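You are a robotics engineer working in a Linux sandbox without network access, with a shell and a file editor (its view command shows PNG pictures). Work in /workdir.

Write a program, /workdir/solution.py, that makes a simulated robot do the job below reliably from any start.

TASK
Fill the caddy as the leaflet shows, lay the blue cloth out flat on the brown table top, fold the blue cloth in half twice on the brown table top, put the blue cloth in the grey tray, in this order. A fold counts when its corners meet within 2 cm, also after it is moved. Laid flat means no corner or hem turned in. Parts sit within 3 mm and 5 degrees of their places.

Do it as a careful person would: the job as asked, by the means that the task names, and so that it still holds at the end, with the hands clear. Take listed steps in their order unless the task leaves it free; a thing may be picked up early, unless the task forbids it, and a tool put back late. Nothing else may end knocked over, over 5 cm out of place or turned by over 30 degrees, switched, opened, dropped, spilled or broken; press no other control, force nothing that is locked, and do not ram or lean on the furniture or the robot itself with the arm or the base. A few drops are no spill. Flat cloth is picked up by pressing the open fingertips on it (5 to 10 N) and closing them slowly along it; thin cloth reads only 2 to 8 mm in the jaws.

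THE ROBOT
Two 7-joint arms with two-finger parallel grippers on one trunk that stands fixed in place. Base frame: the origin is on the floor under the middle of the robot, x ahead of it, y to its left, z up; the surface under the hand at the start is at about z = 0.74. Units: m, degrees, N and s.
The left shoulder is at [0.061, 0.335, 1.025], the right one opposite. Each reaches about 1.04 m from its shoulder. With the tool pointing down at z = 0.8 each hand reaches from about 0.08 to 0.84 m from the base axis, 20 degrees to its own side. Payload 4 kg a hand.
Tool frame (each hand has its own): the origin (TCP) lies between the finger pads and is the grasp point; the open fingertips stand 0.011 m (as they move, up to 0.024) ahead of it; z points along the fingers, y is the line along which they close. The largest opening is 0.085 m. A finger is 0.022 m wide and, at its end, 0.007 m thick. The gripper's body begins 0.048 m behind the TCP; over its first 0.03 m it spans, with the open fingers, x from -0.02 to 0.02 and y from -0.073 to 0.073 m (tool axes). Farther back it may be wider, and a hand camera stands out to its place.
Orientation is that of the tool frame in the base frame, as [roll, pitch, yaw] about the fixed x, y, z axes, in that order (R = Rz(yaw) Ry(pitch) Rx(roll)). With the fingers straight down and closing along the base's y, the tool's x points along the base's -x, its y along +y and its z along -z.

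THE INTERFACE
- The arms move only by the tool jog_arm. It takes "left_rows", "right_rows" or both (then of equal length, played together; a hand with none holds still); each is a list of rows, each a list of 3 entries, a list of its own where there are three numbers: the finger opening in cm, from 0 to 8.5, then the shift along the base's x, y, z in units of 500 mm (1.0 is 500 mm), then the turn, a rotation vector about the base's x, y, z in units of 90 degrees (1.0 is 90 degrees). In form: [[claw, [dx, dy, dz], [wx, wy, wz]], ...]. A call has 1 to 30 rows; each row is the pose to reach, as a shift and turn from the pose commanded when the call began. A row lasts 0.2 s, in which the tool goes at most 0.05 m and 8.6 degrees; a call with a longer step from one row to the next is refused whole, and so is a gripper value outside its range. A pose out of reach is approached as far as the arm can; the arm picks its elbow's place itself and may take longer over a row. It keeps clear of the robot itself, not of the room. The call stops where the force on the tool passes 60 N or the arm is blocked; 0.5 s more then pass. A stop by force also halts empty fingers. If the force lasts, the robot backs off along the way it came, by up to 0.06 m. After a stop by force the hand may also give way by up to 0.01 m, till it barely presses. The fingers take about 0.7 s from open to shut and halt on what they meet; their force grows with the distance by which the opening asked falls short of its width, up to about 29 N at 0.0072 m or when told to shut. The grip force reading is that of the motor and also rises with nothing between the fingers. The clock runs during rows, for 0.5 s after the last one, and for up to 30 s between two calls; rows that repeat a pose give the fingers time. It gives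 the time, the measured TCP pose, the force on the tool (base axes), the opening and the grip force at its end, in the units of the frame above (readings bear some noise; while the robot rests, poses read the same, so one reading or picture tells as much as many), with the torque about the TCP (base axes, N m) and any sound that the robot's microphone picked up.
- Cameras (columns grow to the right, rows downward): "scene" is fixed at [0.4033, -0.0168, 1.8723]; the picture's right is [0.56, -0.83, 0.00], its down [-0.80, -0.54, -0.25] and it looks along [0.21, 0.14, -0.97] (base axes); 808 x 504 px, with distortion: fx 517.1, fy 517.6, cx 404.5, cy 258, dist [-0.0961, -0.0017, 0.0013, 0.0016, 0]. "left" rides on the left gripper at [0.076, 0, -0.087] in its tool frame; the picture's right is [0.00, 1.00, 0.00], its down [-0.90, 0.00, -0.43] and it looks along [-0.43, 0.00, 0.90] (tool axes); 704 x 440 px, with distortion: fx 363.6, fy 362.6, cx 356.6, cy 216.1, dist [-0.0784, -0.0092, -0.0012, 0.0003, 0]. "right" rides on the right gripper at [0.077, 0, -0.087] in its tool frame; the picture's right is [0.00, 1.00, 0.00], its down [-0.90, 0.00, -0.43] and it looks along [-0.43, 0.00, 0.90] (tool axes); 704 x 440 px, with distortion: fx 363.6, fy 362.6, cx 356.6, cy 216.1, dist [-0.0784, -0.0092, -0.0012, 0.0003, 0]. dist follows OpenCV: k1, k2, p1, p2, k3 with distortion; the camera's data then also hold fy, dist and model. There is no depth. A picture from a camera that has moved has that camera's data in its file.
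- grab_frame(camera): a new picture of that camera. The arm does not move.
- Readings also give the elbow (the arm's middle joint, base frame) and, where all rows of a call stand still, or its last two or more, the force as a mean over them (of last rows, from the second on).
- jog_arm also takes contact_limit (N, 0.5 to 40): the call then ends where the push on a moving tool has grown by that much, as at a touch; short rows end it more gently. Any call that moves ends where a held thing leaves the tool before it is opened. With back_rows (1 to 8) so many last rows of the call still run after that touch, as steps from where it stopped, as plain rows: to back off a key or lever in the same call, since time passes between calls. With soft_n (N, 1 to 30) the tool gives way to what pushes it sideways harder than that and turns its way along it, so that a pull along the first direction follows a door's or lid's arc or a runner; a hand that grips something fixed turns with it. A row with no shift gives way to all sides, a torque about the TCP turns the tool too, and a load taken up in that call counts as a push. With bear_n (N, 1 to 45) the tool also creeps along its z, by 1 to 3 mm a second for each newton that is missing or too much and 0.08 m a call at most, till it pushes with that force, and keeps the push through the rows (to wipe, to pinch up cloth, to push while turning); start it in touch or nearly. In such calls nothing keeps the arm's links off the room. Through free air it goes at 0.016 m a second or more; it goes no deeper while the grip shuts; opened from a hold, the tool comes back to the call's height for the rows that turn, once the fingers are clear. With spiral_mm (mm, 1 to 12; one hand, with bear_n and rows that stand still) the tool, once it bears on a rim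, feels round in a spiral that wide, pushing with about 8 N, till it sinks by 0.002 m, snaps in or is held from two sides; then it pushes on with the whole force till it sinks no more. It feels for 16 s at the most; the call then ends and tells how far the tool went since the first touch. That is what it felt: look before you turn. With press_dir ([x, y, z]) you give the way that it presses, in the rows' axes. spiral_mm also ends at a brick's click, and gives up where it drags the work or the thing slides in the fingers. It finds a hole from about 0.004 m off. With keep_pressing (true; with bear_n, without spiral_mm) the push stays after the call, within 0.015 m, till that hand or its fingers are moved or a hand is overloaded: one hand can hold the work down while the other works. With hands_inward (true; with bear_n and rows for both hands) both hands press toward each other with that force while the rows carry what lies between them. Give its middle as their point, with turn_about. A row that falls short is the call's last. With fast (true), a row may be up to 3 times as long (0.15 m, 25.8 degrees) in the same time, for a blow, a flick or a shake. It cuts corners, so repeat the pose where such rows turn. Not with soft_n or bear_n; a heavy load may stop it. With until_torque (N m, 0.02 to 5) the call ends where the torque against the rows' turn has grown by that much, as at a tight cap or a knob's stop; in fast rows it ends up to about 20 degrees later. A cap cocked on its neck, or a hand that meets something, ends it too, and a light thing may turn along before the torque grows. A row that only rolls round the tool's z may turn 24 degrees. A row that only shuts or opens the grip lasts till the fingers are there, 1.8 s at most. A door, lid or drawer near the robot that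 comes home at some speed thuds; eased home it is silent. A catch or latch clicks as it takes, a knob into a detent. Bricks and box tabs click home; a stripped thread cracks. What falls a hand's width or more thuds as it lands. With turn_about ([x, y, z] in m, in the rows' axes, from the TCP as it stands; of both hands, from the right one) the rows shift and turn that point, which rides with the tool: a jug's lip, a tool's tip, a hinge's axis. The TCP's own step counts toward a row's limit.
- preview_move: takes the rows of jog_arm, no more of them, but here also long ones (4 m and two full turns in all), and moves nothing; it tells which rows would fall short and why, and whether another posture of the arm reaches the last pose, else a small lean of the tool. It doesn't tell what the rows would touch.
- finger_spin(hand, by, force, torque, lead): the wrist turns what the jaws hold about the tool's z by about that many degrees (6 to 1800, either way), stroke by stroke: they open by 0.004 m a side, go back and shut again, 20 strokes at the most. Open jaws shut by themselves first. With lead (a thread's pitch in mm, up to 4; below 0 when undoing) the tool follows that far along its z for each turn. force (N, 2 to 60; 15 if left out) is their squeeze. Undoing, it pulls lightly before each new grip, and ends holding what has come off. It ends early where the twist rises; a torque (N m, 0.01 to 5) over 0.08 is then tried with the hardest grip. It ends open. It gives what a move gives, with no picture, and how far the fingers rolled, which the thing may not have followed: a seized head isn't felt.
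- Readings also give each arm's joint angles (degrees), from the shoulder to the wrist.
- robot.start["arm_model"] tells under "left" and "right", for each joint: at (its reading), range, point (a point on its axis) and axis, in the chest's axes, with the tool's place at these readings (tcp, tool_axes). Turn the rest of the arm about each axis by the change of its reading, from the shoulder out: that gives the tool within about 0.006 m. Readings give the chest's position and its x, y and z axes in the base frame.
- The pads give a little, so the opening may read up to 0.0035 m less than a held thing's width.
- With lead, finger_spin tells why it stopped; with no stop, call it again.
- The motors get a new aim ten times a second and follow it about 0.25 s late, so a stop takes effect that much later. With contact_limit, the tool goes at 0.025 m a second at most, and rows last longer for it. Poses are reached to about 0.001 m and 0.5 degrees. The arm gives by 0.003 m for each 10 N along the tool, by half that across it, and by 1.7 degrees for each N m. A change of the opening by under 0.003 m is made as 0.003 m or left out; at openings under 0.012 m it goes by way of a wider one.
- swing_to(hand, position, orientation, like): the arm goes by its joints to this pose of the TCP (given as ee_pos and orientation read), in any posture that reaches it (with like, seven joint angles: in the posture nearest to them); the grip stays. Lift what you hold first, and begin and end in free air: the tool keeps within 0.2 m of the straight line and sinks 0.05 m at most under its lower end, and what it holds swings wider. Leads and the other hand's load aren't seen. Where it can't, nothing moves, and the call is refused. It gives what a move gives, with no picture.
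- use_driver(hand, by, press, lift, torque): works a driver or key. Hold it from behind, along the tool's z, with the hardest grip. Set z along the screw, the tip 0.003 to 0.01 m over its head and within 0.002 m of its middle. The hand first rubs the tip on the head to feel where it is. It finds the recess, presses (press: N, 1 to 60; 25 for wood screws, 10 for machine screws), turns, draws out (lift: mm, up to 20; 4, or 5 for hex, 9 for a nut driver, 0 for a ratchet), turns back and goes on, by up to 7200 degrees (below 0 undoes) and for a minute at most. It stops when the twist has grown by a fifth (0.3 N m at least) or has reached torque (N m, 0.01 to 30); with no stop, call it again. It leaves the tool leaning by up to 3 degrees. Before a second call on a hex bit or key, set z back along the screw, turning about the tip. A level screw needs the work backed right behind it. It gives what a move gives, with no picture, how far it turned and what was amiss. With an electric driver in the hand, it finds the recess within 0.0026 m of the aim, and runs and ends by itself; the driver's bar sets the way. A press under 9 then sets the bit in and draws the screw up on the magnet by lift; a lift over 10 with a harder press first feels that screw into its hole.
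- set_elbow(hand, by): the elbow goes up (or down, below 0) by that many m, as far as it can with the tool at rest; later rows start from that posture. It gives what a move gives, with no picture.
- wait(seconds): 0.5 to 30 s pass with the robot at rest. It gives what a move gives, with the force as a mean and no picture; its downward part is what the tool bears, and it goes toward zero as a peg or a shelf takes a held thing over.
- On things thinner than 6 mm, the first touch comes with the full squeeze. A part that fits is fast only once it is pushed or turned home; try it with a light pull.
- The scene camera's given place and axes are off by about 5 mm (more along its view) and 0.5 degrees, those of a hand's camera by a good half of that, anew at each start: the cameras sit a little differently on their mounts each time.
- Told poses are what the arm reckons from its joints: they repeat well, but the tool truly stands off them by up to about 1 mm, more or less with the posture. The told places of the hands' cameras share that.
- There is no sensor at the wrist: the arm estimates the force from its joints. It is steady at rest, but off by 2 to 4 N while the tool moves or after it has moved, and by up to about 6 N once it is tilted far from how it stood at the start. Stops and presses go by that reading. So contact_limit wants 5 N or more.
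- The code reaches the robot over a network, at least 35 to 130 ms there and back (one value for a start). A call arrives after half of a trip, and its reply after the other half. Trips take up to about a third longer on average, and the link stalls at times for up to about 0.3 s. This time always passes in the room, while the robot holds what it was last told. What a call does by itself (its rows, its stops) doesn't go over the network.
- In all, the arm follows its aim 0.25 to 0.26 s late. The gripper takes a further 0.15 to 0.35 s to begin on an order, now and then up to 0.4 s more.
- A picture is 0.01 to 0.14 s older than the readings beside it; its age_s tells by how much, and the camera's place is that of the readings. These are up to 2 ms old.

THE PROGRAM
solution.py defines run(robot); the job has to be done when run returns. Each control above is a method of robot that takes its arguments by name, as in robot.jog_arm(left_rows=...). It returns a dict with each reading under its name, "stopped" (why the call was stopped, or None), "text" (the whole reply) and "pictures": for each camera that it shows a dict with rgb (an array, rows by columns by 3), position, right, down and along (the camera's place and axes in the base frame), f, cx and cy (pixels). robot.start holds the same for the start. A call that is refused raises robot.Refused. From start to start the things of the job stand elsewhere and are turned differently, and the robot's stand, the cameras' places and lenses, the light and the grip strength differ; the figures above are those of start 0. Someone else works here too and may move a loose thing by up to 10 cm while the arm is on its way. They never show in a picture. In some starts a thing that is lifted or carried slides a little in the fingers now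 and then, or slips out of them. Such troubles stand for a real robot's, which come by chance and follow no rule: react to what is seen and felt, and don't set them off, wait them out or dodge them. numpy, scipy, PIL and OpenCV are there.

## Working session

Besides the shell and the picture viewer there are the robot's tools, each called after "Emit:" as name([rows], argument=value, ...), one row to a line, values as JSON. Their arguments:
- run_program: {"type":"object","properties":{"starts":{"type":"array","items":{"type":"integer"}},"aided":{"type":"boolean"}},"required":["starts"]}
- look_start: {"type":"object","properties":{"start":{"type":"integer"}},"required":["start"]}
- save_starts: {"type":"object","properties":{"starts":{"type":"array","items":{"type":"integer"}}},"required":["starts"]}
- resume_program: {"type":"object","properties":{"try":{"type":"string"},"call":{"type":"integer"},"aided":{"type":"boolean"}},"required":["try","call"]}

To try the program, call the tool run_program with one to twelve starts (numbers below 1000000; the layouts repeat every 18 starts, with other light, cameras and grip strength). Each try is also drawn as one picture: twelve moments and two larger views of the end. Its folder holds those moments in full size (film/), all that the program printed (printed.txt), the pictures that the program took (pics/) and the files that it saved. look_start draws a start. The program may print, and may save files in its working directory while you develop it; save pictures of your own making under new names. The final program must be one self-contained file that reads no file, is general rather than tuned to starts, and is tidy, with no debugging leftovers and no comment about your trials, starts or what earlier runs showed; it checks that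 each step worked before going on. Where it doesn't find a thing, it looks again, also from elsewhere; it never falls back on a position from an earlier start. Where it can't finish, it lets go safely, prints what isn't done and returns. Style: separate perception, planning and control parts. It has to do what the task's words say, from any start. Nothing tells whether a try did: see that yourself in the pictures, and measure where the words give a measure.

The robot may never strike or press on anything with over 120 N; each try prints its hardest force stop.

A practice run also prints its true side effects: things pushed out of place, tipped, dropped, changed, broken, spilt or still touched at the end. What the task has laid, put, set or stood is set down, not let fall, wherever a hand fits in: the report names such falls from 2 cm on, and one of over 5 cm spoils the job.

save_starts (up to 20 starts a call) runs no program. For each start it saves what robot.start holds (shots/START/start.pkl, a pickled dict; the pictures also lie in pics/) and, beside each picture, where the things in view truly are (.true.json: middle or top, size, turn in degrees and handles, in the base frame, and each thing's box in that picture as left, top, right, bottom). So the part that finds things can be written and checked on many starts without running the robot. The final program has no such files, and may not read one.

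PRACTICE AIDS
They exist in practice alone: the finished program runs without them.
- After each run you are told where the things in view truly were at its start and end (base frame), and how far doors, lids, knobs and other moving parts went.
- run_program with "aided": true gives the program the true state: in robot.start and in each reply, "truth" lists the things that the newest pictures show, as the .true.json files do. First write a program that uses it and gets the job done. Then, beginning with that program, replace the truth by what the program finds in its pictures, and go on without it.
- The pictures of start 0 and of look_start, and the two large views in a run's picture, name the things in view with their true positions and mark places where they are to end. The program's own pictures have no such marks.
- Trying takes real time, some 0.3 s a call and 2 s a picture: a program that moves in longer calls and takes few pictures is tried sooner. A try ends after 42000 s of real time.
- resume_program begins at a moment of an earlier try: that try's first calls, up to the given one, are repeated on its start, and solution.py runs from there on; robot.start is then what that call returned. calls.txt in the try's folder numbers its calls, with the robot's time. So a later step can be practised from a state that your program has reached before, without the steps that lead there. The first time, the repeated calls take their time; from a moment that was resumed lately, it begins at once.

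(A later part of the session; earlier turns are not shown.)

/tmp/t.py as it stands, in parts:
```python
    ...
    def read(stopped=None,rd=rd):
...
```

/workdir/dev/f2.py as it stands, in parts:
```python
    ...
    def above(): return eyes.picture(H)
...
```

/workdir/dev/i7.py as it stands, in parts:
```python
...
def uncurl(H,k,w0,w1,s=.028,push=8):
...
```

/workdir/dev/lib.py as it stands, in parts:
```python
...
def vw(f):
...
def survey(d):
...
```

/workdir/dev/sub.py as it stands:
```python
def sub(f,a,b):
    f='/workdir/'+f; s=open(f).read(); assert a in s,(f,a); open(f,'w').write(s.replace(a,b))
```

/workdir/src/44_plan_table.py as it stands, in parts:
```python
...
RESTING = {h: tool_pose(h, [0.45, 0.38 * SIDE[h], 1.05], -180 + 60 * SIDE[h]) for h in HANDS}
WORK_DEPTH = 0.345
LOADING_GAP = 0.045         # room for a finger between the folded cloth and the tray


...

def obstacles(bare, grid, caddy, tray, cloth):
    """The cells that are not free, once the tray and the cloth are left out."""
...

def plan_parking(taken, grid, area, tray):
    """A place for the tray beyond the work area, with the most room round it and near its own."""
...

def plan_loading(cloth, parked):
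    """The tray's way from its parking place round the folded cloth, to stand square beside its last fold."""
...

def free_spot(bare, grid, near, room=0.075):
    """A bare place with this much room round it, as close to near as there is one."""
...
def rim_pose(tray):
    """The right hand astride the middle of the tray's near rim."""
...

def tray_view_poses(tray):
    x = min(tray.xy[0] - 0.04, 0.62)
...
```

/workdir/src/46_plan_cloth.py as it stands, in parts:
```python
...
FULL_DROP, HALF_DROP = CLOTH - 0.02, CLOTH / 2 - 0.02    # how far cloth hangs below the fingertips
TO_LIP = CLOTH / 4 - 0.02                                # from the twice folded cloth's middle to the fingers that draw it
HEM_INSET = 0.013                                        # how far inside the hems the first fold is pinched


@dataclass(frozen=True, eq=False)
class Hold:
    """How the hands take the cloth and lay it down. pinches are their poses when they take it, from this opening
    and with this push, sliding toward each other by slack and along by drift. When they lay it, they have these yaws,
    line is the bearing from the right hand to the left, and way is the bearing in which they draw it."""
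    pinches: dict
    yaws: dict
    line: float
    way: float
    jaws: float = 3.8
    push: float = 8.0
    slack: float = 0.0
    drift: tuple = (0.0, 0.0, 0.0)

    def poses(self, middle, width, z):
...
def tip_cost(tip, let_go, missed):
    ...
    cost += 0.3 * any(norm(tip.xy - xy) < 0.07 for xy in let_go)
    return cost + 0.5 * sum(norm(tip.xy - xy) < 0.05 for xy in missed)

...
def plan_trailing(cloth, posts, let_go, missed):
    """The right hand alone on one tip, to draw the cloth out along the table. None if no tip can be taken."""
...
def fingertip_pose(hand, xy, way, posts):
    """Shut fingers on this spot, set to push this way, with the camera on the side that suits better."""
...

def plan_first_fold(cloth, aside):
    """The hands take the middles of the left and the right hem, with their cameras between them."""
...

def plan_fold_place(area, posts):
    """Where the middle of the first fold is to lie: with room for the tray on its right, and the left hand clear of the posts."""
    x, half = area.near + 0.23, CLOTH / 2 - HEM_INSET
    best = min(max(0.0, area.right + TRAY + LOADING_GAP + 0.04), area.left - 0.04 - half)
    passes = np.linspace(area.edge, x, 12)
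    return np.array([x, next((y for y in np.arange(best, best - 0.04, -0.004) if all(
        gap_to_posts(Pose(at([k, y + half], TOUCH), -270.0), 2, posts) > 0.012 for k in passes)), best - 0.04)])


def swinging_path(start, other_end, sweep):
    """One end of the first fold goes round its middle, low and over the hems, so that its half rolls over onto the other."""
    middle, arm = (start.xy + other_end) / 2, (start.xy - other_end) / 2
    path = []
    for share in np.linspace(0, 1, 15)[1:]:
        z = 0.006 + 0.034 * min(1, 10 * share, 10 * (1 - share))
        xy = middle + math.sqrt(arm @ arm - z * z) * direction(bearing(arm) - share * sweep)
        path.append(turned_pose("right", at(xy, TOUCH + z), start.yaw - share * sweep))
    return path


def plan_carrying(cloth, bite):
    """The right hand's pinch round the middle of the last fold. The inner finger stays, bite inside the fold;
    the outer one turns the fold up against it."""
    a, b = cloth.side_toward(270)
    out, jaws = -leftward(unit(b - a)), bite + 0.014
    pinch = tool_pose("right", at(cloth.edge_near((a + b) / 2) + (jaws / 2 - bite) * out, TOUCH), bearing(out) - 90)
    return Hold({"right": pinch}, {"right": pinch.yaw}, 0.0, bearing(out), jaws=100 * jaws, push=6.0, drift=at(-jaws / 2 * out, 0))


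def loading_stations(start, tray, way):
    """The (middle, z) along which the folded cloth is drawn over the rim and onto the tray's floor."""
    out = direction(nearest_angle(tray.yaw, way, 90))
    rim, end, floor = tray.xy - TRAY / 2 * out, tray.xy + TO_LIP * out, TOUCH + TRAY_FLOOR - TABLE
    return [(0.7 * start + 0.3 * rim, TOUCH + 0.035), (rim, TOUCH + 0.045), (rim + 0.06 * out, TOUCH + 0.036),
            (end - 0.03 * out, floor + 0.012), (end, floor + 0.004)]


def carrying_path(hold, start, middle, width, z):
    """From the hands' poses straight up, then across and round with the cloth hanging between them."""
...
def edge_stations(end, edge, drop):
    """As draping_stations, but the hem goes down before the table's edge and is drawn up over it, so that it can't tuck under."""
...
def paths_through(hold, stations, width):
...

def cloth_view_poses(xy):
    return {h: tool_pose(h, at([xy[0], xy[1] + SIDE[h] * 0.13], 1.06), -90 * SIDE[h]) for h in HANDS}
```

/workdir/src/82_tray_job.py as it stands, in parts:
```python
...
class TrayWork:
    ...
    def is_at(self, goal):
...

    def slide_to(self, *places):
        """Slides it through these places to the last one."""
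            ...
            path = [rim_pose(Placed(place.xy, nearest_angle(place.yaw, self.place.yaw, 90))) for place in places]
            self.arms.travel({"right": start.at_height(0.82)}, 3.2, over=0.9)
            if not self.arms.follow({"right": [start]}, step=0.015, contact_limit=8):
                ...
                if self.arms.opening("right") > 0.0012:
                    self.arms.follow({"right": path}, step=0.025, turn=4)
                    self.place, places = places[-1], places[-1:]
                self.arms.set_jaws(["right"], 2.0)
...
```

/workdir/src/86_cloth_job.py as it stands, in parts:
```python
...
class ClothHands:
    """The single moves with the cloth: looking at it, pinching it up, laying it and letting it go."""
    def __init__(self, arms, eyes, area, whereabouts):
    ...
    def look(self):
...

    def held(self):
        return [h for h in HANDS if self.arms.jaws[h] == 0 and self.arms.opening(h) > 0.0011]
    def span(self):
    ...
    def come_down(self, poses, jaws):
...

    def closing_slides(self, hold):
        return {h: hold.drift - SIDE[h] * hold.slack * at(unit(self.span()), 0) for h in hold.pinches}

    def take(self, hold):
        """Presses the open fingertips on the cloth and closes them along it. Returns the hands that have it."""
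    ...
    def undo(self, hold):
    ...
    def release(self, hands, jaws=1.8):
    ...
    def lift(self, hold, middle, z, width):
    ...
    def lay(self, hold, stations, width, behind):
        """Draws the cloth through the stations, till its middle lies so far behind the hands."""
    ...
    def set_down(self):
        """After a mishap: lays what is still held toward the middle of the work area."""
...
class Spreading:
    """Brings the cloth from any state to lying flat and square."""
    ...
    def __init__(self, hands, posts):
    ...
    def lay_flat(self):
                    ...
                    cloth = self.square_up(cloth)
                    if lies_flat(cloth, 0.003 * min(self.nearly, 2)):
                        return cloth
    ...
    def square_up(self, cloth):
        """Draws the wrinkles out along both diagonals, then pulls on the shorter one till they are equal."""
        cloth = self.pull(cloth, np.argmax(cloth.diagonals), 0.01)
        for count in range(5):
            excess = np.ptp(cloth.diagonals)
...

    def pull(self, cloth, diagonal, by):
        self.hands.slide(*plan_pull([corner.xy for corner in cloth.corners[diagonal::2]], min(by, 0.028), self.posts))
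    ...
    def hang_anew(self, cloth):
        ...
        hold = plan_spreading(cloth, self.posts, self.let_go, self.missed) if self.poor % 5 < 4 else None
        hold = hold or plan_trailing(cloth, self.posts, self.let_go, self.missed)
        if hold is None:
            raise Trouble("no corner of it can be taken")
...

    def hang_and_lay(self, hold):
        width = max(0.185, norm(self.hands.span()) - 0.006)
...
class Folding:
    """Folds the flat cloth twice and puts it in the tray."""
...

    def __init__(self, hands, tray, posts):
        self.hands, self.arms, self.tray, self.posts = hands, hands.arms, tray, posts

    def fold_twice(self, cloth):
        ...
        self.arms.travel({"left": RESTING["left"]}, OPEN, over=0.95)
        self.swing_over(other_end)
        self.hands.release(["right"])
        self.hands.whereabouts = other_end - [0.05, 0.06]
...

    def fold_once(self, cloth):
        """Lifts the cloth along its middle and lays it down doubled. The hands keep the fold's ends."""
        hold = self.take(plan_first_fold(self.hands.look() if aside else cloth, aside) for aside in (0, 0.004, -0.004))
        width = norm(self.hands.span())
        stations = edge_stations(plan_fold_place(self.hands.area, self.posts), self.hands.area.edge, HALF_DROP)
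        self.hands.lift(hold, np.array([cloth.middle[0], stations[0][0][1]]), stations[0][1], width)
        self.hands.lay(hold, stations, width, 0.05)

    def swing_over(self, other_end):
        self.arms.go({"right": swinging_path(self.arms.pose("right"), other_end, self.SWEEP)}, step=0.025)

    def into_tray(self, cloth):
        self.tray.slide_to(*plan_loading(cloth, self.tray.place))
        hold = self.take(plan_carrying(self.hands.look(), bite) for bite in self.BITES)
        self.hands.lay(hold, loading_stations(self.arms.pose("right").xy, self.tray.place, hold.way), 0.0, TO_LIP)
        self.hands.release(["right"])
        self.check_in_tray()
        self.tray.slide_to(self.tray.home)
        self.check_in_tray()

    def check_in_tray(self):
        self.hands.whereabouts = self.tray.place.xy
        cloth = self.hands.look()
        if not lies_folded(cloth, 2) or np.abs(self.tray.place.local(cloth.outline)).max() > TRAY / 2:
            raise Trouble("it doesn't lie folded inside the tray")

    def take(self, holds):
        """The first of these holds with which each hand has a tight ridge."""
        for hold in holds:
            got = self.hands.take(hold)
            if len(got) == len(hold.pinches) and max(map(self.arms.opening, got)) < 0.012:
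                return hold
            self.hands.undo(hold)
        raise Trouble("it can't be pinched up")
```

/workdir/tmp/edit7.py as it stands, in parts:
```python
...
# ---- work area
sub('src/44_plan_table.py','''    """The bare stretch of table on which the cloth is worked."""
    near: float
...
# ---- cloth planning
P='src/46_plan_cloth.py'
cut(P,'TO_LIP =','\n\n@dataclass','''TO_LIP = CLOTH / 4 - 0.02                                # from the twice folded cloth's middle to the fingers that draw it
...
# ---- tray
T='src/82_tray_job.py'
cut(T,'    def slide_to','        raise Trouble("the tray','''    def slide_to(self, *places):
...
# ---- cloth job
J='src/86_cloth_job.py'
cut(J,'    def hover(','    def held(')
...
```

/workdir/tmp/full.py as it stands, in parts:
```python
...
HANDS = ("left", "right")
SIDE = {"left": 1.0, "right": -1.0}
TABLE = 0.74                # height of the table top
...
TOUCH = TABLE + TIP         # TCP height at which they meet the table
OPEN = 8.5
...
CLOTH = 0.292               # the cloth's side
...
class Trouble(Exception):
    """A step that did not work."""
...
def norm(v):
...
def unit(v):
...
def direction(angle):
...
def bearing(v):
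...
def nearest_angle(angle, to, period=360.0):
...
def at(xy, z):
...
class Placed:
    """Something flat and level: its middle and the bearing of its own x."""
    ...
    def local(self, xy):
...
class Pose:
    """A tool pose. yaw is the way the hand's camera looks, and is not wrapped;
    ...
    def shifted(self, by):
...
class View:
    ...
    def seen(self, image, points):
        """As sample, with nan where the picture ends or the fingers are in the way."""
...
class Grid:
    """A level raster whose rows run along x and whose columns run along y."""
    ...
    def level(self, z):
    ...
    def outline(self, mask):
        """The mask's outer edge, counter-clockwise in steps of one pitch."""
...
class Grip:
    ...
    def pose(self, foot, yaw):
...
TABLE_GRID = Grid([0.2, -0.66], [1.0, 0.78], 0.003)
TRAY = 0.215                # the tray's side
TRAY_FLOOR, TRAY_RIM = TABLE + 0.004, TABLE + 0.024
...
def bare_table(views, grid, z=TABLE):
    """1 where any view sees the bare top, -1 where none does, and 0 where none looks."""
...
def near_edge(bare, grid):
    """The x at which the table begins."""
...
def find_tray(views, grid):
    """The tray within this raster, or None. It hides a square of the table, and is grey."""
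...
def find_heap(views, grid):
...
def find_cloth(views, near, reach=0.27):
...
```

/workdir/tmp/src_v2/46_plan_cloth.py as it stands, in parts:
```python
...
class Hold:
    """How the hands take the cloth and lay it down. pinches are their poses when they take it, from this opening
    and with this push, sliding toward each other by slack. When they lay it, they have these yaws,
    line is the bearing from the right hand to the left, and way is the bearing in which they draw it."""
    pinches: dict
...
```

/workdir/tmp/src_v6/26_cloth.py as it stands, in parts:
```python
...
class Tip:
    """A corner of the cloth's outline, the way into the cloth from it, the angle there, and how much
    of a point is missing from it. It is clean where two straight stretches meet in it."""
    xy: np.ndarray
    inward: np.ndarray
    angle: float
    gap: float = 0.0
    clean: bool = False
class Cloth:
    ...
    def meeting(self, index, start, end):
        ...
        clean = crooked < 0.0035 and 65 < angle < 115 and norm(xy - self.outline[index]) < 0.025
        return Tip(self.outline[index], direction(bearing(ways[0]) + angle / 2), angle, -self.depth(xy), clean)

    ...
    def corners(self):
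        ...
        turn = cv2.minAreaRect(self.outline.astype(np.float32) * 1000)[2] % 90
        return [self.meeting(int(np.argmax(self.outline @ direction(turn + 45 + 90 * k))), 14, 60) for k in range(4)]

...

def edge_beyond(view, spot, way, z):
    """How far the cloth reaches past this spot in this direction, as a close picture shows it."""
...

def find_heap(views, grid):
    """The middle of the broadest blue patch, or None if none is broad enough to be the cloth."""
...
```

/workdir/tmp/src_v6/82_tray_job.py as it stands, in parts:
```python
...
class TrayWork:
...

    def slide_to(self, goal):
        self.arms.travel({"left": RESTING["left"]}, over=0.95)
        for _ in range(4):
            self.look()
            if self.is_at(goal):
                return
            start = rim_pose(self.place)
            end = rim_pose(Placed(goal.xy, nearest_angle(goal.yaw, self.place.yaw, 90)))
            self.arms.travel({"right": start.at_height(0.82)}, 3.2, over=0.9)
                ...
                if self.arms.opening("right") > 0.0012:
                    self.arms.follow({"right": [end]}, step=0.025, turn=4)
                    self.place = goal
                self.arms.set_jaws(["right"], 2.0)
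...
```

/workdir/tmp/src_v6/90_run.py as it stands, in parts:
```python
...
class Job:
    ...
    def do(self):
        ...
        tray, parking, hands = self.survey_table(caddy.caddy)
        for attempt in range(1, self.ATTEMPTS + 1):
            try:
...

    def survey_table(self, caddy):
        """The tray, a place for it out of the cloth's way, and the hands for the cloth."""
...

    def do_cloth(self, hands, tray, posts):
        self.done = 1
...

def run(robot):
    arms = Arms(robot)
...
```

```bash
cd /workdir; cp -r src tmp/src_v7; cat > tmp/ed.py <<'E'
import sys; sys.path.insert(0,'dev')
from sub import sub
import re
def cut(path,start,end,new=''):
    s=open(path).read(); i=s.index(start); j=s.index(end,i) if end else len(s); open(path,'w').write(s[:i]+new+s[j:])
P='src/26_cloth.py'
sub(P,'''    """A corner of the cloth's outline, the way into the cloth from it, the angle there, and how much
    of a point is missing from it. It is clean where two straight stretches meet in it."""
    xy: np.ndarray
    inward: np.ndarray
    angle: float
    gap''','''    """A corner of the cloth's outline, the way into the cloth from it and the angle there. Its sides would meet
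    in point, which lies gap outside the outline. It is clean where two straight stretches meet in it."""
    xy: np.ndarray
    inward: np.ndarray
    angle: float
    point: np.ndarray = None
    gap''')
sub(P,'angle, -self.depth(xy), clean)','angle, xy, -self.depth(xy), clean)')
sub(P,'90 * k))), 14, 60)','90 * k))), 35, 100)')
cut(P,'def edge_beyond','def find_heap','''def lies_in(cloth, tray):
    return np.abs(tray.local(cloth.outline)).max() < TRAY / 2


def lies_over(cloth, tray):
    return np.abs(tray.local(cloth.outline)).max(1).min() < TRAY / 2


def tip_height(views, corner):
    """How high this corner's tip stands, from how it shifts against the table between two views."""
    grid = Grid(corner.xy - 0.035, corner.xy + 0.035, 0.0005)
    spots, slants = [], []
    for view in views:
        xy = grid.xy[view.seen(cloth_pixels(view), grid.level(TABLE)) > 0.5]
        if not len(xy):
            return 0.0
        spots.append(xy[xy @ corner.inward < (xy @ corner.inward).min() + 0.003].mean(0))
        slants.append((spots[-1] - view.origin[:2]) / (view.origin[2] - TABLE))
    apart = slants[0] - slants[1]
    return (spots[0] - spots[1]) @ apart / (apart @ apart)


''')
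P='src/46_plan_cloth.py'
sub(P,'''TO_LIP = CLOTH / 4 - 0.02                                # from the twice folded cloth's middle to the fingers that draw it
''','''TO_CORNER = 0.086                                        # from the twice folded cloth's middle to the fingers that draw it
''')
sub(P,'''slack and along by drift. When they lay it, they have these yaws,
    line is''','''slack. When they lay it, they have these yaws,
    line is''')
sub(P,'''    drift: tuple = (0.0, 0.0, 0.0)
''','')
sub(P,'return cost + 0.5 * sum(','return cost + 0.9 * sum(')
sub(P,'def plan_first_fold','''def hand_for(corner):
    return "left" if corner.inward[1] < 0 else "right"


def uncurling_stroke(corner, posts):
    """Half open fingers go outward over the corner in an arc, which turns a flap out, and end astride its crease."""
    end = fingertip_pose(hand_for(corner), corner.point + 0.03 * corner.inward, corner.inward, posts)
    arc = ((0.042, 0.0), (0.028, 0.004), (0.016, 0.011), (0.009, 0.009), (0.0, 0.004))
    return [end.shifted(at(back * corner.inward, z)) for back, z in arc]


def plan_first_fold''')
cut(P,'def plan_fold_place','def carrying_path','''def plan_fold_place(area, posts):
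    """Where the middle of the first fold is to lie: before the robot, with the left hand clear of the posts."""
    x, half = area.near + 0.21, CLOTH / 2 - HEM_INSET
    best = min(0.0, area.left - 0.04 - half)
    passes = np.linspace(area.edge, x, 12)
    return np.array([x, next((y for y in np.arange(best, best - 0.04, -0.004) if all(
        gap_to_posts(Pose(at([k, y + half], TOUCH), -270.0), 2, posts) > 0.012 for k in passes)), best - 0.04)])


def swinging_path(start, other_end):
    """One end of the first fold goes round its middle, low and over the hems, so that its half rolls over onto the other."""
    middle, arm = (start.xy + other_end) / 2, (start.xy - other_end) / 2
    path = []
    for share in np.linspace(0, 1, 15)[1:]:
        z = 0.006 + 0.034 * min(1, 10 * share, 10 * (1 - share))
        xy = middle + math.sqrt(arm @ arm - z * z) * direction(bearing(arm) - share * 180)
        path.append(turned_pose("right", at(xy, TOUCH + z), start.yaw - share * 180))
    return path


def plan_carrying(cloth, inset, jaws):
    """The right hand's pinch in the corner where both folds meet, which binds all four layers."""
    corner = cloth.corner_toward(-45)
    pinch = tool_pose("right", at(corner.xy + inset * corner.inward, TOUCH), bearing(corner.inward))
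    return Hold({"right": pinch}, {"right": pinch.yaw}, 0.0, bearing(-corner.inward), jaws=jaws, push=16.0)


def loading_stations(start, tray, way):
    """The (middle, z) along which the folded cloth is drawn, low over the tray's corner and onto its floor."""
    end = tray.xy + TO_CORNER * direction(nearest_angle(tray.yaw + 45, way, 90))
    scale, floor = min(1.0, norm(end - start) / 0.15), TOUCH + TRAY_FLOOR - TABLE
    return [(start + share * (end - start), floor + 0.004 + scale * z) for share, z in
            ((0.04, 0.03), (0.15, 0.045), (0.45, 0.042), (0.7, 0.026), (0.88, 0.009), (1.0, 0.0))]


''')
sub(P,'''def cloth_view_poses(xy):
    return {h: tool_pose(h, at([xy[0], xy[1] + SIDE[h] * 0.13], 1.06)''','''def cloth_view_poses(xy, z=1.06):
    return {h: tool_pose(h, at([xy[0], xy[1] + SIDE[h] * 0.13], z)''')
P='src/44_plan_table.py'
sub(P,'''LOADING_GAP = 0.045         # room for a finger between the folded cloth and the tray
''','')
cut(P,'def plan_loading','def free_spot','''def plan_loading(cloth):
    """The tray's place corner to corner with the folded cloth, where both of its folds meet."""
    corner = cloth.corner_toward(-45)
    return Placed(corner.xy - (TRAY / math.sqrt(2) + 0.02) * corner.inward, nearest_angle(bearing(corner.inward) + 45, 0, 90))


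''')
P='src/82_tray_job.py'
cut(P,'    def slide_to','            self.arms.travel({"right": start','''    def slide_to(self, goal):
        self.arms.travel({"left": RESTING["left"]}, over=0.95)
        for _ in range(4):
            self.look()
            if self.is_at(goal):
                return
            start, end = rim_pose(self.place), rim_pose(Placed(goal.xy, nearest_angle(goal.yaw, self.place.yaw, 90)))
''')
sub(P,'{"right": path}','{"right": [end]}')
sub(P,'self.place, places = places[-1], places[-1:]','self.place = goal')
P='src/86_cloth_job.py'
sub(P,'''    def held(self):''','''    def tip_heights(self, cloth):
        """How high each corner stands, as the hand on its side sees it from two places close above."""
        views = []
        for ahead in (0.06, -0.06):
            self.arms.travel(cloth_view_poses(cloth.middle + [ahead, 0], 0.9), OPEN, over=0.9)
            views.append({h: self.eyes.look(h) for h in HANDS})
        return [tip_height([pair[hand_for(corner)] for pair in views], corner) for corner in cloth.corners]

    def held(self):''')
sub(P,'''    def closing_slides(self, hold):
        return {h: hold.drift - SIDE[h] * hold.slack * at(unit(self.span()), 0) for h in hold.pinches}
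''','''    def uncurl(self, hand, stroke):
        """Brushes a corner outward, then bends it back against its crease."""
        self.come_down({hand: stroke[0]}, 3.6)
        self.arms.follow({hand: stroke[1:]}, step=0.01)
        self.arms.bear({hand: np.zeros(2)}, np.linspace(3.6, 2.0, 5), 8.0)
        self.arms.rise([hand], 0.04)

    def closing_slides(self, hold):
        return {h: -SIDE[h] * hold.slack * unit(self.span()) for h in hold.pinches}
''')
sub(P,'if lies_flat(cloth, 0.003 * min(self.nearly, 2)):','if lies_flat(cloth, 0.002 * min(self.nearly, 2)):')
sub(P,'''        """Draws the wrinkles out along both diagonals, then pulls on the shorter one till they are equal."""
        cloth = self.pull(cloth, np.argmax(cloth.diagonals), 0.01)
''','''        """Draws the wrinkles out and turns the corners out, then pulls on the shorter diagonal till both are equal."""
        cloth = self.turn_out(self.pull(cloth, np.argmax(cloth.diagonals), 0.01))
''')
sub(P,'''    def pull(self, cloth, diagonal, by):''','''    def turn_out(self, cloth):
        """Flattens the corners that stand up or are turned in."""
        for _ in range(2):
            heights = self.hands.tip_heights(cloth) if lies_open(cloth) else []
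            curled = [corner for corner, z in zip(cloth.corners, heights) if corner.gap < 0.028 and (corner.gap > 0.009 or z > 0.0075)]
            if not curled:
                break
            for corner in curled:
                self.hands.uncurl(hand_for(corner), uncurling_stroke(corner, self.posts))
            cloth = self.hands.look()
        return cloth

    def pull(self, cloth, diagonal, by):''')
sub(P,'''    def hang_and_lay(self, hold):''','''    def take_off(self, tray):
        """Draws the cloth off the tray, if it lies over it."""
        for _ in range(3):
            cloth = self.hands.look()
            if not lies_over(cloth, tray):
                return
            self.hang(plan_trailing(cloth, self.posts, [], self.missed))

    def hang_and_lay(self, hold):''')
sub(P,'''        hold = hold or plan_trailing(cloth, self.posts, self.let_go, self.missed)
        if hold is None:''','''        self.hang(hold or plan_trailing(cloth, self.posts, self.let_go, self.missed))

    def hang(self, hold):
        if hold is None:''')
cut(P,'    BITES = ','    def __init__(self, hands, tray','''    BITES = ((0.021, 3.8), (0.023, 4.2), (0.026, 4.6), (0.03, 5.0))      # how far inside the corner, and the jaws

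''')
cut(P,'        self.swing_over(other_end)','        self.hands.release(["right"])','''        self.arms.go({"right": swinging_path(self.arms.pose("right"), other_end)}, step=0.025)
''')
cut(P,'    def fold_once',None,'''    def fold_once(self, cloth):
        """Lifts the cloth along its middle and lays it down doubled. The hands keep the fold's ends."""
        hold = self.take_middle(cloth)
        width = norm(self.hands.span())
        stations = edge_stations(plan_fold_place(self.hands.area, self.posts), self.hands.area.edge, HALF_DROP)
        self.hands.lift(hold, np.array([cloth.middle[0], stations[0][0][1]]), stations[0][1], width)
        self.hands.lay(hold, stations, width, 0.05)

    def take_middle(self, cloth):
        """Pinches the middles of two hems, till each hand has a tight ridge."""
        for aside in (0, 0.004, -0.004):
            hold = plan_first_fold(self.hands.look() if aside else cloth, aside)
            if len(self.hands.take(hold)) == 2 and max(map(self.arms.opening, HANDS)) < 0.006:
                return hold
            self.hands.undo(hold)
        raise Trouble("it can't be pinched up")

    def into_tray(self, cloth):
        self.tray.slide_to(plan_loading(cloth))
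        cloth = self.hands.look()
        for inset, jaws in self.BITES:
            self.draw_in(plan_carrying(cloth, inset, jaws))
            cloth = self.hands.look()
            if not lies_folded(cloth, 2):
                raise Trouble("it came unfolded")
            if lies_in(cloth, self.tray.place):
                return
        raise Trouble("it can't be drawn into the tray")

    def draw_in(self, hold):
        if self.hands.take(hold):
            stations = loading_stations(self.arms.pose("right").xy, self.tray.place, hold.way)
            stopped = self.arms.follow(paths_through(hold, stations, 0.0), step=0.025)
            self.hands.whereabouts = self.arms.pose("right").xy - TO_CORNER * direction(hold.way)
            if stopped:
                return self.hands.release(["right"], hold.jaws)
        self.hands.undo(hold)


''')
P='src/90_run.py'
cut(P,'        for attempt in range(1','    def survey_table','''        try:
            self.do_cloth(hands, tray, parking, caddy.posts() + caddy_posts(caddy.caddy))
        finally:
            self.arms.let_go()
            tray.slide_to(tray.home)
        hands.whereabouts = tray.place.xy
        if not lies_in(hands.look(), tray.place):
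            raise Trouble("the cloth has left the tray")
        self.done = 4

''')
cut(P,'    def do_cloth','def run(','''    def do_cloth(self, hands, tray, parking, posts):
        for attempt in range(self.ATTEMPTS):
            spreading, folding = Spreading(hands, posts), Folding(hands, tray, posts)
            self.done = 1
            try:
                if attempt:
                    spreading.take_off(tray.place)
                tray.slide_to(parking)
                cloth = spreading.lay_flat()
                self.done = 2
                cloth = folding.fold_twice(cloth)
                self.done = 3
                return folding.into_tray(cloth)
            except Trouble as trouble:
                print(f"cloth: {trouble}")
                hands.set_down()
        raise Trouble(f"it failed {self.ATTEMPTS} times")


''')
E
python3 tmp/ed.py; sed -n 1,200p src/90_run.py; cat src/*.py > tmp/all.py; python3 dev/names.py tmp/all.py; cat dev/tail.py dev/v.sh
```

```text
# ---------------------------------------------------------------- the job

STEPS = ("fill the caddy", "lay the cloth flat", "fold it twice", "put it in the tray")


class Job:
    """Works through the steps, and counts each once it is seen to be done."""

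    ATTEMPTS = 5

    def __init__(self, arms):
        self.arms, self.eyes, self.done = arms, Eyes(arms), 0

    def do(self):
        caddy = CaddyWork(self.arms, self.eyes)
        self.arms.unwind([h for h in HANDS if self.arms.is_wound(h)])
        views = self.eyes.survey()
        self.arms.travel({"right": RESTING["right"]})
        caddy.fill(views)
        self.done = 1
        tray, parking, hands = self.survey_table(caddy.caddy)
        try:
            self.do_cloth(hands, tray, parking, caddy.posts() + caddy_posts(caddy.caddy))
        finally:
            self.arms.let_go()
            tray.slide_to(tray.home)
        hands.whereabouts = tray.place.xy
        if not lies_in(hands.look(), tray.place):
            raise Trouble("the cloth has left the tray")
        self.done = 4

    def survey_table(self, caddy):
        """The tray, a place for it out of the cloth's way, and the hands for the cloth."""
        views = self.eyes.survey()
        tray = TrayWork(self.arms, self.eyes, views)
        heap = self.eyes.search("cloth", lambda seen: find_heap(seen, TABLE_GRID), views=views)
        bare = bare_table(views, TABLE_GRID)
        clear = np.minimum(bare, bare_table(views, TABLE_GRID, TABLE + 0.012))
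        taken = obstacles(clear, TABLE_GRID, caddy, tray.place, find_cloth(views, heap))
        area = plan_work_area(taken, TABLE_GRID, near_edge(bare, TABLE_GRID))
        return tray, plan_parking(taken, TABLE_GRID, area, tray.place), ClothHands(self.arms, self.eyes, area, heap)

    def do_cloth(self, hands, tray, parking, posts):
        for attempt in range(self.ATTEMPTS):
            spreading, folding = Spreading(hands, posts), Folding(hands, tray, posts)
            self.done = 1
            try:
                if attempt:
                    spreading.take_off(tray.place)
                tray.slide_to(parking)
                cloth = spreading.lay_flat()
                self.done = 2
                cloth = folding.fold_twice(cloth)
                self.done = 3
                return folding.into_tray(cloth)
            except Trouble as trouble:
                print(f"cloth: {trouble}")
                hands.set_down()
        raise Trouble(f"it failed {self.ATTEMPTS} times")


def run(robot):
    arms = Arms(robot)
    job = Job(arms)
    try:
        job.do()
    except (Trouble, robot.Refused) as trouble:
        print(f"not done: {', '.join(STEPS[job.done:])} ({trouble})")
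        arms.let_go()
    arms.follow({h: [within_reach(h, arms.pose(h).at_height(1.0))] for h in HANDS})
_run=run
def run(robot):
    try: _run(robot)
    except Exception:
        import traceback; log(traceback.format_exc()[-900:])
#!/bin/sh
# v.sh 'python constants' names...
cd /workdir; cat dev/state.py > dev/const.py; echo "$1" >> dev/const.py; shift; sh dev/mk.sh h0 r0 const "$@"
```

```bash
cd /workdir; python3 - <<'E'
import sys; sys.path.insert(0,'dev')
from sub import sub
sub('src/90_run.py','''        try:
            self.do_cloth(hands, tray, parking, caddy.posts() + caddy_posts(caddy.caddy))
        finally:
            self.arms.let_go()
            tray.slide_to(tray.home)
''','''        self.do_cloth(hands, tray, parking, caddy.posts() + caddy_posts(caddy.caddy))
        tray.slide_to(tray.home)
''')
E
grep -ln plan_parking dev/*.py; ls runs/049_start90 | grep survey; cat > tmp/t.py <<'E'
exec(open('/workdir/dev/lib.py').read()); sys.path.insert(0,'dev'); import vis
ims=[]
for d in [f'runs/049_start{s}' for s in range(90,102)]+[f'runs/052_start{s}' for s in range(102,108)]:
    fs=sorted(glob.glob(d+'/p*survey.pkl')); last=[f for f in fs if int(os.path.basename(f)[1:4])<int(os.path.basename(sorted(glob.glob(d+'/p*l_look.pkl'))[0])[1:4])][-6:]
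    L=[vw(f) for f in last]; views=[l[0] for l in L]; T=L[-1][1]
    tray=find_tray(views,TABLE_GRID); heap=find_heap(views,TABLE_GRID); bare=bare_table(views,TABLE_GRID); clear=np.minimum(bare,bare_table(views,TABLE_GRID,TABLE+.012))
    cd=[t for n,t in T.items() if 'caddy' in n][0]; caddy=Placed(np.array(cd['centre'][:2]),cd.get('yaw',cd.get('turn',0)))
    taken=obstacles(clear,TABLE_GRID,caddy,tray,find_cloth(views,heap)); area=plan_work_area(taken,TABLE_GRID,near_edge(bare,TABLE_GRID)); park=plan_parking(taken,TABLE_GRID,area,tray)
    f=plan_fold_place(area,caddy_posts(caddy)); load_=f+[.127,-.122]
    room=ndimage.distance_transform_cdt(~taken,'chessboard')*TABLE_GRID.pitch
    def clr(a,b): return min(room[tuple(np.int32(np.round((p-TABLE_GRID.low)/TABLE_GRID.pitch)))] for p in np.linspace(a,b,20))-TRAY/2
    print(d[-3:],area.edge.__round__(3),round(area.right,2),round(area.left,2),'home',tray.xy,'park',park.xy,'load',load_,f'clear {clr(park.xy,load_)*1e3:.0f} {clr(load_,tray.xy)*1e3:.0f}')
    im=np.where(taken[...,None],(60,60,60),(200,200,200)).astype(np.uint8).copy()
    for c,h,col in((tray.xy,.1075,(0,150,0)),(park.xy,.1075,(0,0,255)),(load_,.1075,(255,0,255)),(f+[-.07,.073],.073,(255,0,0))):
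        a,b=[tuple(np.int32((c+s*h-TABLE_GRID.low)/TABLE_GRID.pitch)[::-1].tolist()) for s in(-1,1)]; cv2.rectangle(im,a,b,col,2)
    ims.append(cv2.resize(im[::-1,::-1],None,fx=.55,fy=.55,interpolation=cv2.INTER_AREA))
cv2.imwrite('tmp/a.png',vis.grid(ims,5))
E
python3 tmp/t.py
```

```text
dev/f3.py
dev/h1.py
dev/t23.py
p003l_survey.pkl
p004r_survey.pkl
p006l_survey.pkl
p007r_survey.pkl
p009l_survey.pkl
p010r_survey.pkl
p061l_survey.pkl
p062r_survey.pkl
p064l_survey.pkl
p065r_survey.pkl
p067l_survey.pkl
p068r_survey.pkl
t90 0.341 -0.35 0.39 home [ 0.65 -0.16] park [ 0.82 -0.16] load [ 0.7  -0.12] clear 25 55
t91 0.245 -0.35 0.19 home [ 0.49 -0.12] park [ 0.78 -0.12] load [ 0.67 -0.12] clear 67 69
t92 0.293 -0.4 0.14 home [ 0.54 -0.21] park [ 0.78 -0.21] load [ 0.67 -0.16] clear 52 67
t93 0.344 -0.45 0.1 home [ 0.6  -0.26] park [ 0.82 -0.26] load [ 0.7 -0.2] clear 61 88
t94 0.344 -0.4 0.24 home [ 0.64 -0.24] park [ 0.82 -0.23] load [ 0.7  -0.12] clear 12 25
t95 0.242 -0.4 0.15 home [ 0.46 -0.24] park [ 0.78 -0.24] load [ 0.67 -0.14] clear -5 -5
t96 0.344 -0.35 0.26 home [ 0.69 -0.15] park [ 0.82 -0.15] load [ 0.7  -0.12] clear 64 67
t97 0.245 -0.49 0.34 home [ 0.39 -0.26] park [ 0.78 -0.31] load [ 0.67 -0.12] clear -48 -20
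t98 0.341 -0.35 -0.05 home [ 0.52 -0.14] park [ 0.82 -0.22] load [ 0.7  -0.35] clear -48 -48
t99 0.341 -0.49 0.06 home [ 0.54 -0.34] park [ 0.82 -0.34] load [ 0.7  -0.23] clear -5 7
100 0.293 -0.35 0.33 home [ 0.54 -0.14] park [ 0.78 -0.15] load [ 0.67 -0.12] clear 31 58
101 0.293 -0.45 0.38 home [ 0.67 -0.37] park [ 0.78 -0.32] load [ 0.67 -0.12] clear -20 7
102 0.29 -0.4 0.18 home [ 0.55 -0.21] park [ 0.78 -0.21] load [ 0.67 -0.12] clear 42 42
103 0.341 -0.4 0.22 home [ 0.59 -0.24] park [ 0.82 -0.22] load [ 0.7  -0.12] clear 39 52
104 0.245 -0.4 0.34 home [ 0.52 -0.23] park [ 0.78 -0.23] load [ 0.67 -0.12] clear 25 25
105 0.293 -0.4 0.14 home [ 0.62 -0.2 ] park [ 0.78 -0.2 ] load [ 0.67 -0.16] clear 69 97
106 0.341 -0.3 0.26 home [ 0.62 -0.1 ] park [ 0.82 -0.1 ] load [ 0.7  -0.12] clear 64 72
107 0.245 -0.35 0.2 home [ 0.46 -0.18] park [ 0.78 -0.18] load [ 0.67 -0.12] clear 58 58
```

View /workdir/tmp/a.png

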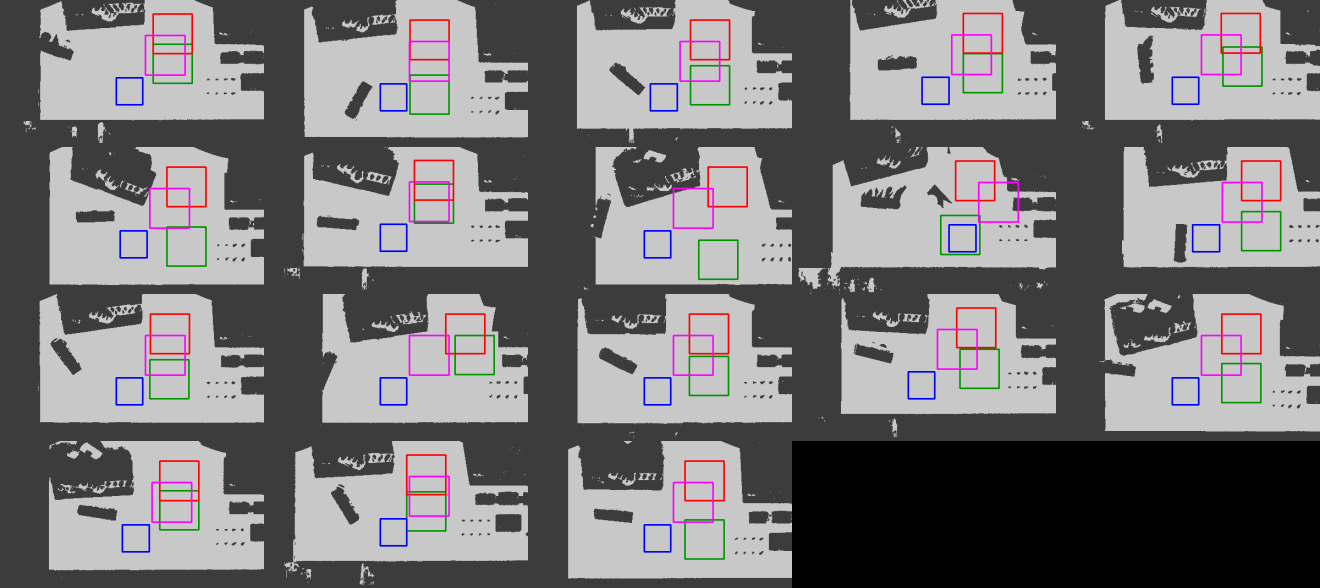

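```bash
cd /workdir; grep plan_work runs/049_start98/log.txt; python3 - <<'E'
import sys; sys.path.insert(0,'dev')
from sub import sub
def cut(path,start,end,new=''):
    s=open(path).read(); i=s.index(start); j=s.index(end,i) if end else len(s); open(path,'w').write(s[:i]+new+s[j:])
cut('src/46_plan_cloth.py','def plan_fold_place','def swinging_path')
cut('src/44_plan_table.py','def plan_parking','def plan_loading','''def tray_room(taken, grid, places):
    """How much room the tray has round it at each of these places."""
    cells = np.int32(np.round((places - grid.low) / grid.pitch))
    return ndimage.distance_transform_cdt(~taken, "chessboard")[cells[..., 0], cells[..., 1]] * grid.pitch - TRAY / 2


def plan_parking(taken, grid, area, tray):
    """A place for the tray beyond the work area, with the most room round it and near its own."""
    places = np.array([[area.near + WORK_DEPTH + TRAY / 2, y] for y in grid.xy[0, :, 1]])
    merit = np.minimum(tray_room(taken, grid, places), 0.04) - 0.15 * np.abs(places[:, 1] - tray.xy[1])
    return Placed(places[np.argmax(merit)], 0.0)


def plan_fold_place(taken, grid, area, parking, posts):
    """Where the middle of the first fold is to lie: about before the robot, with the left hand clear of the posts,
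    and with room for the tray to come up to it."""
    def merit(place):
        hand = min(gap_to_posts(Pose(at([x, place[1] + CLOTH / 2], TOUCH), -270.0), 2, posts) for x in np.linspace(area.edge, place[0], 12))
        tray = tray_room(taken, grid, np.linspace(parking.xy, place + [0.127, -0.122], 12)).min()
        return 3 * min(hand, 0.006) + min(tray, 0.025) - 0.1 * abs(place[1])

    most = min(0.0, area.left - CLOTH / 2 - 0.027)
    return max((np.array([area.near + 0.175, y]) for y in most - np.arange(0, 0.1, 0.005)), key=merit)


''')
P='src/86_cloth_job.py'
sub(P,'''    def __init__(self, hands, tray, posts):
        self.hands, self.arms, self.tray, self.posts = hands, hands.arms, tray, posts''','''    def __init__(self, hands, tray, place):
        self.hands, self.arms, self.tray, self.place = hands, hands.arms, tray, place''')
sub(P,'edge_stations(plan_fold_place(self.hands.area, self.posts), ','edge_stations(self.place, ')
P='src/90_run.py'
cut(P,'        tray, parking, hands = self.survey_table','        tray.slide_to(tray.home)','''        views = self.eyes.survey()
        tray = TrayWork(self.arms, self.eyes, views)
        heap = self.eyes.search("cloth", lambda seen: find_heap(seen, TABLE_GRID), views=views)
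        layout = plan_layout(views, caddy.caddy, caddy.posts(), tray.place, find_cloth(views, heap))
        hands = ClothHands(self.arms, self.eyes, layout.area, heap)
        self.do_cloth(hands, tray, layout)
''')
cut(P,'    def survey_table','    def do_cloth')
sub(P,'def do_cloth(self, hands, tray, parking, posts):','def do_cloth(self, hands, tray, layout):')
sub(P,'Spreading(hands, posts), Folding(hands, tray, posts)','Spreading(hands, layout.posts), Folding(hands, tray, layout.fold_place)')
sub(P,'tray.slide_to(parking)','tray.slide_to(layout.parking)')
P='src/44_plan_table.py'
sub(P,'''def obstacles(''','''@dataclass(frozen=True, eq=False)
class Layout:
    """The work area, the tray's place meanwhile, the place of the first fold, and what stands up beside them."""
    area: WorkArea
    parking: Placed
    fold_place: np.ndarray
    posts: list


def obstacles(''')
sub(P,'''def plan_loading(''','''def plan_layout(views, caddy, posts, tray, cloth):
    bare, posts = bare_table(views, TABLE_GRID), posts + caddy_posts(caddy)
    taken = obstacles(np.minimum(bare, bare_table(views, TABLE_GRID, TABLE + 0.012)), TABLE_GRID, caddy, tray, cloth)
    area = plan_work_area(taken, TABLE_GRID, near_edge(bare, TABLE_GRID))
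    parking = plan_parking(taken, TABLE_GRID, area, tray)
    return Layout(area, parking, plan_fold_place(taken, TABLE_GRID, area, parking, posts), posts)


def plan_loading(''')
E
sed -i 's/f=plan_fold_place(area,caddy_posts(caddy))/f=plan_layout(views,caddy,[],tray,find_cloth(views,heap)).fold_place/' tmp/t.py; cp tmp/t.py dev/t47.py; python3 dev/t47.py; ls runs/049_start98 | grep survey | tr '\n' ' '
```

```text
   plan_work_area WorkArea(near=0.36600000000000016, right=-0.35099999999999976, left=0.19500000000000073)
t90 0.341 -0.35 0.39 home [ 0.65 -0.16] park [ 0.82 -0.16] load [ 0.67 -0.12] clear 28 82
t91 0.245 -0.35 0.19 home [ 0.49 -0.12] park [ 0.78 -0.12] load [ 0.63 -0.12] clear 67 76
t92 0.293 -0.4 0.14 home [ 0.54 -0.21] park [ 0.78 -0.21] load [ 0.63 -0.16] clear 58 84
t93 0.344 -0.45 0.1 home [ 0.6  -0.26] park [ 0.82 -0.26] load [ 0.67 -0.2 ] clear 61 88
t94 0.344 -0.4 0.24 home [ 0.64 -0.24] park [ 0.82 -0.23] load [ 0.67 -0.12] clear 25 61
t95 0.242 -0.4 0.15 home [ 0.46 -0.24] park [ 0.78 -0.24] load [ 0.63 -0.17] clear 25 25
t96 0.344 -0.35 0.26 home [ 0.69 -0.15] park [ 0.82 -0.15] load [ 0.67 -0.12] clear 64 76
t97 0.245 -0.49 0.34 home [ 0.39 -0.26] park [ 0.78 -0.31] load [ 0.63 -0.22] clear -11 28
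t98 0.341 -0.35 -0.05 home [ 0.52 -0.14] park [ 0.82 -0.22] load [ 0.67 -0.35] clear -35 -44
t99 0.341 -0.49 0.06 home [ 0.54 -0.34] park [ 0.82 -0.34] load [ 0.67 -0.27] clear 25 42
100 0.293 -0.35 0.33 home [ 0.54 -0.14] park [ 0.78 -0.15] load [ 0.63 -0.12] clear 34 91
101 0.293 -0.45 0.38 home [ 0.67 -0.37] park [ 0.78 -0.32] load [ 0.63 -0.22] clear 22 22
102 0.29 -0.4 0.18 home [ 0.55 -0.21] park [ 0.78 -0.21] load [ 0.63 -0.12] clear 48 48
103 0.341 -0.4 0.22 home [ 0.59 -0.24] park [ 0.82 -0.22] load [ 0.67 -0.12] clear 39 52
104 0.245 -0.4 0.34 home [ 0.52 -0.23] park [ 0.78 -0.23] load [ 0.63 -0.12] clear 28 28
105 0.293 -0.4 0.14 home [ 0.62 -0.2 ] park [ 0.78 -0.2 ] load [ 0.63 -0.16] clear 69 97
106 0.341 -0.3 0.26 home [ 0.62 -0.1 ] park [ 0.82 -0.1 ] load [ 0.67 -0.12] clear 64 69
107 0.245 -0.35 0.2 home [ 0.46 -0.18] park [ 0.78 -0.18] load [ 0.63 -0.12] clear 58 58
p003l_survey.pkl p004r_survey.pkl p006l_survey.pkl p007r_survey.pkl p009l_survey.pkl p010r_survey.pkl p061l_survey.pkl p062r_survey.pkl p064l_survey.pkl p065r_survey.pkl p067l_survey.pkl p068r_survey.pkl p070l_survey.pkl p071r_survey.pkl p073l_survey.pkl p074r_survey.pkl p076l_survey.pkl p077r_survey.pkl p079l_survey.pkl p080r_survey.pkl 
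```

```bash
cd /workdir; python3 - <<'E'
import sys; sys.path.insert(0,'dev')
from sub import sub
P='src/44_plan_table.py'
sub(P,'np.linspace(parking.xy, place + [0.127, -0.122], 12)).min()','np.linspace([place[0] + 0.127, parking.xy[1]], place + [0.127, -0.122], 12)).min()')
sub(P,'def tray_view_poses','''def sliding_path(start, goal):
    """The right hand's way with the tray. It goes sideways at the nearer of the two places, where the table is bare."""
    goal = Placed(goal.xy, nearest_angle(goal.yaw, start.yaw, 90))
    near, far = sorted((start, goal), key=lambda place: place.xy[0])
    return [rim_pose(place) for place in (start, Placed(np.array([near.xy[0], far.xy[1]]), near.yaw), goal)]


def tray_view_poses''')
P='src/82_tray_job.py'
sub(P,'start, end = rim_pose(self.place), rim_pose(Placed(goal.xy, nearest_angle(goal.yaw, self.place.yaw, 90)))','start, *path = sliding_path(self.place, goal)')
sub(P,'{"right": [end]}','{"right": path}')
E
sed -i 's/clr(park.xy,load_)/clr([load_[0],park.xy[1]],load_)/' dev/t47.py; python3 dev/t47.py | cut -c1-200 | awk '{print $1,$(NF-4),$(NF-3),$(NF-1),$NF}' | tr '\n' ';'; head -12 runs/049_start98/log.txt | cut -c1-200; R=runs/049_start98; python3 dev/m.py tmp/a.png 4 .5 $R/p06[1-8]*survey.pkl $R/p07[0-9]*survey.pkl
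```

```text
t90 0.67 -0.12] 82 82;t91 0.63 -0.12] 76 76;t92 0.63 -0.16] 84 84;t93 -0.2 ] 88 88;t94 0.67 -0.12] 61 61;t95 0.63 -0.17] 25 25;t96 0.67 -0.12] 76 76;t97 -0.2 ] 25 25;t98 0.67 -0.35] -26 -44;t99 0.67 -0.23] 42 42;100 0.63 -0.12] 91 91;101 0.63 -0.12] 28 22;102 0.63 -0.12] 48 48;103 0.67 -0.12] 55 52;104 0.63 -0.12] 28 28;105 0.63 -0.16] 97 97;106 0.67 -0.12] 69 69;107 0.63 -0.12] 58 58;mount left [-2.19  1.34 -3.19  0.07 -0.25 -4.82]
mount right [-1.2  -0.47  3.36 -0.79 -1.25 -0.7 ]
   plan_work_area WorkArea(near=0.36600000000000016, right=-0.35099999999999976, left=0.19500000000000073)
LOOK sh 0.27 01:55 #102 t136 rt433 [[514,145,7],[554,108,1],[661,-2,1],[751,135,28]] 0.28
  take #107  l:c0[2,1,6]o2.7y-351 r:c2[36,-23,28]o2.3y-275 01:38
  stretch #111 0.326 13:74
  lay #113  l:c0[2,1,7]o2.7y-361 r:c2[32,-29,28]o2.3y-315 13:76
LOOK sh 0.48 13:73 #122 t175 rt771 [[498,80,25],[667,-106,2],[465,-313,1],[602,-140,3]] 0.49
  take #126  l:c1[7,-14,33]o2.0y-222 r:c2[14,12,32]o2.0y-230 13:43
  stretch #130 0.207 
  lay #132  l:c1[6,-16,27]o2.0y-180 r:c2[15,14,27]o2.0y-180 
LOOK sh 0.85 D410,364 S[285,286,245,281] #140 t204 rt1020 [[374,96,16],[659,103,1],[674,-183,1],[429,-179,1]] 0.84
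```

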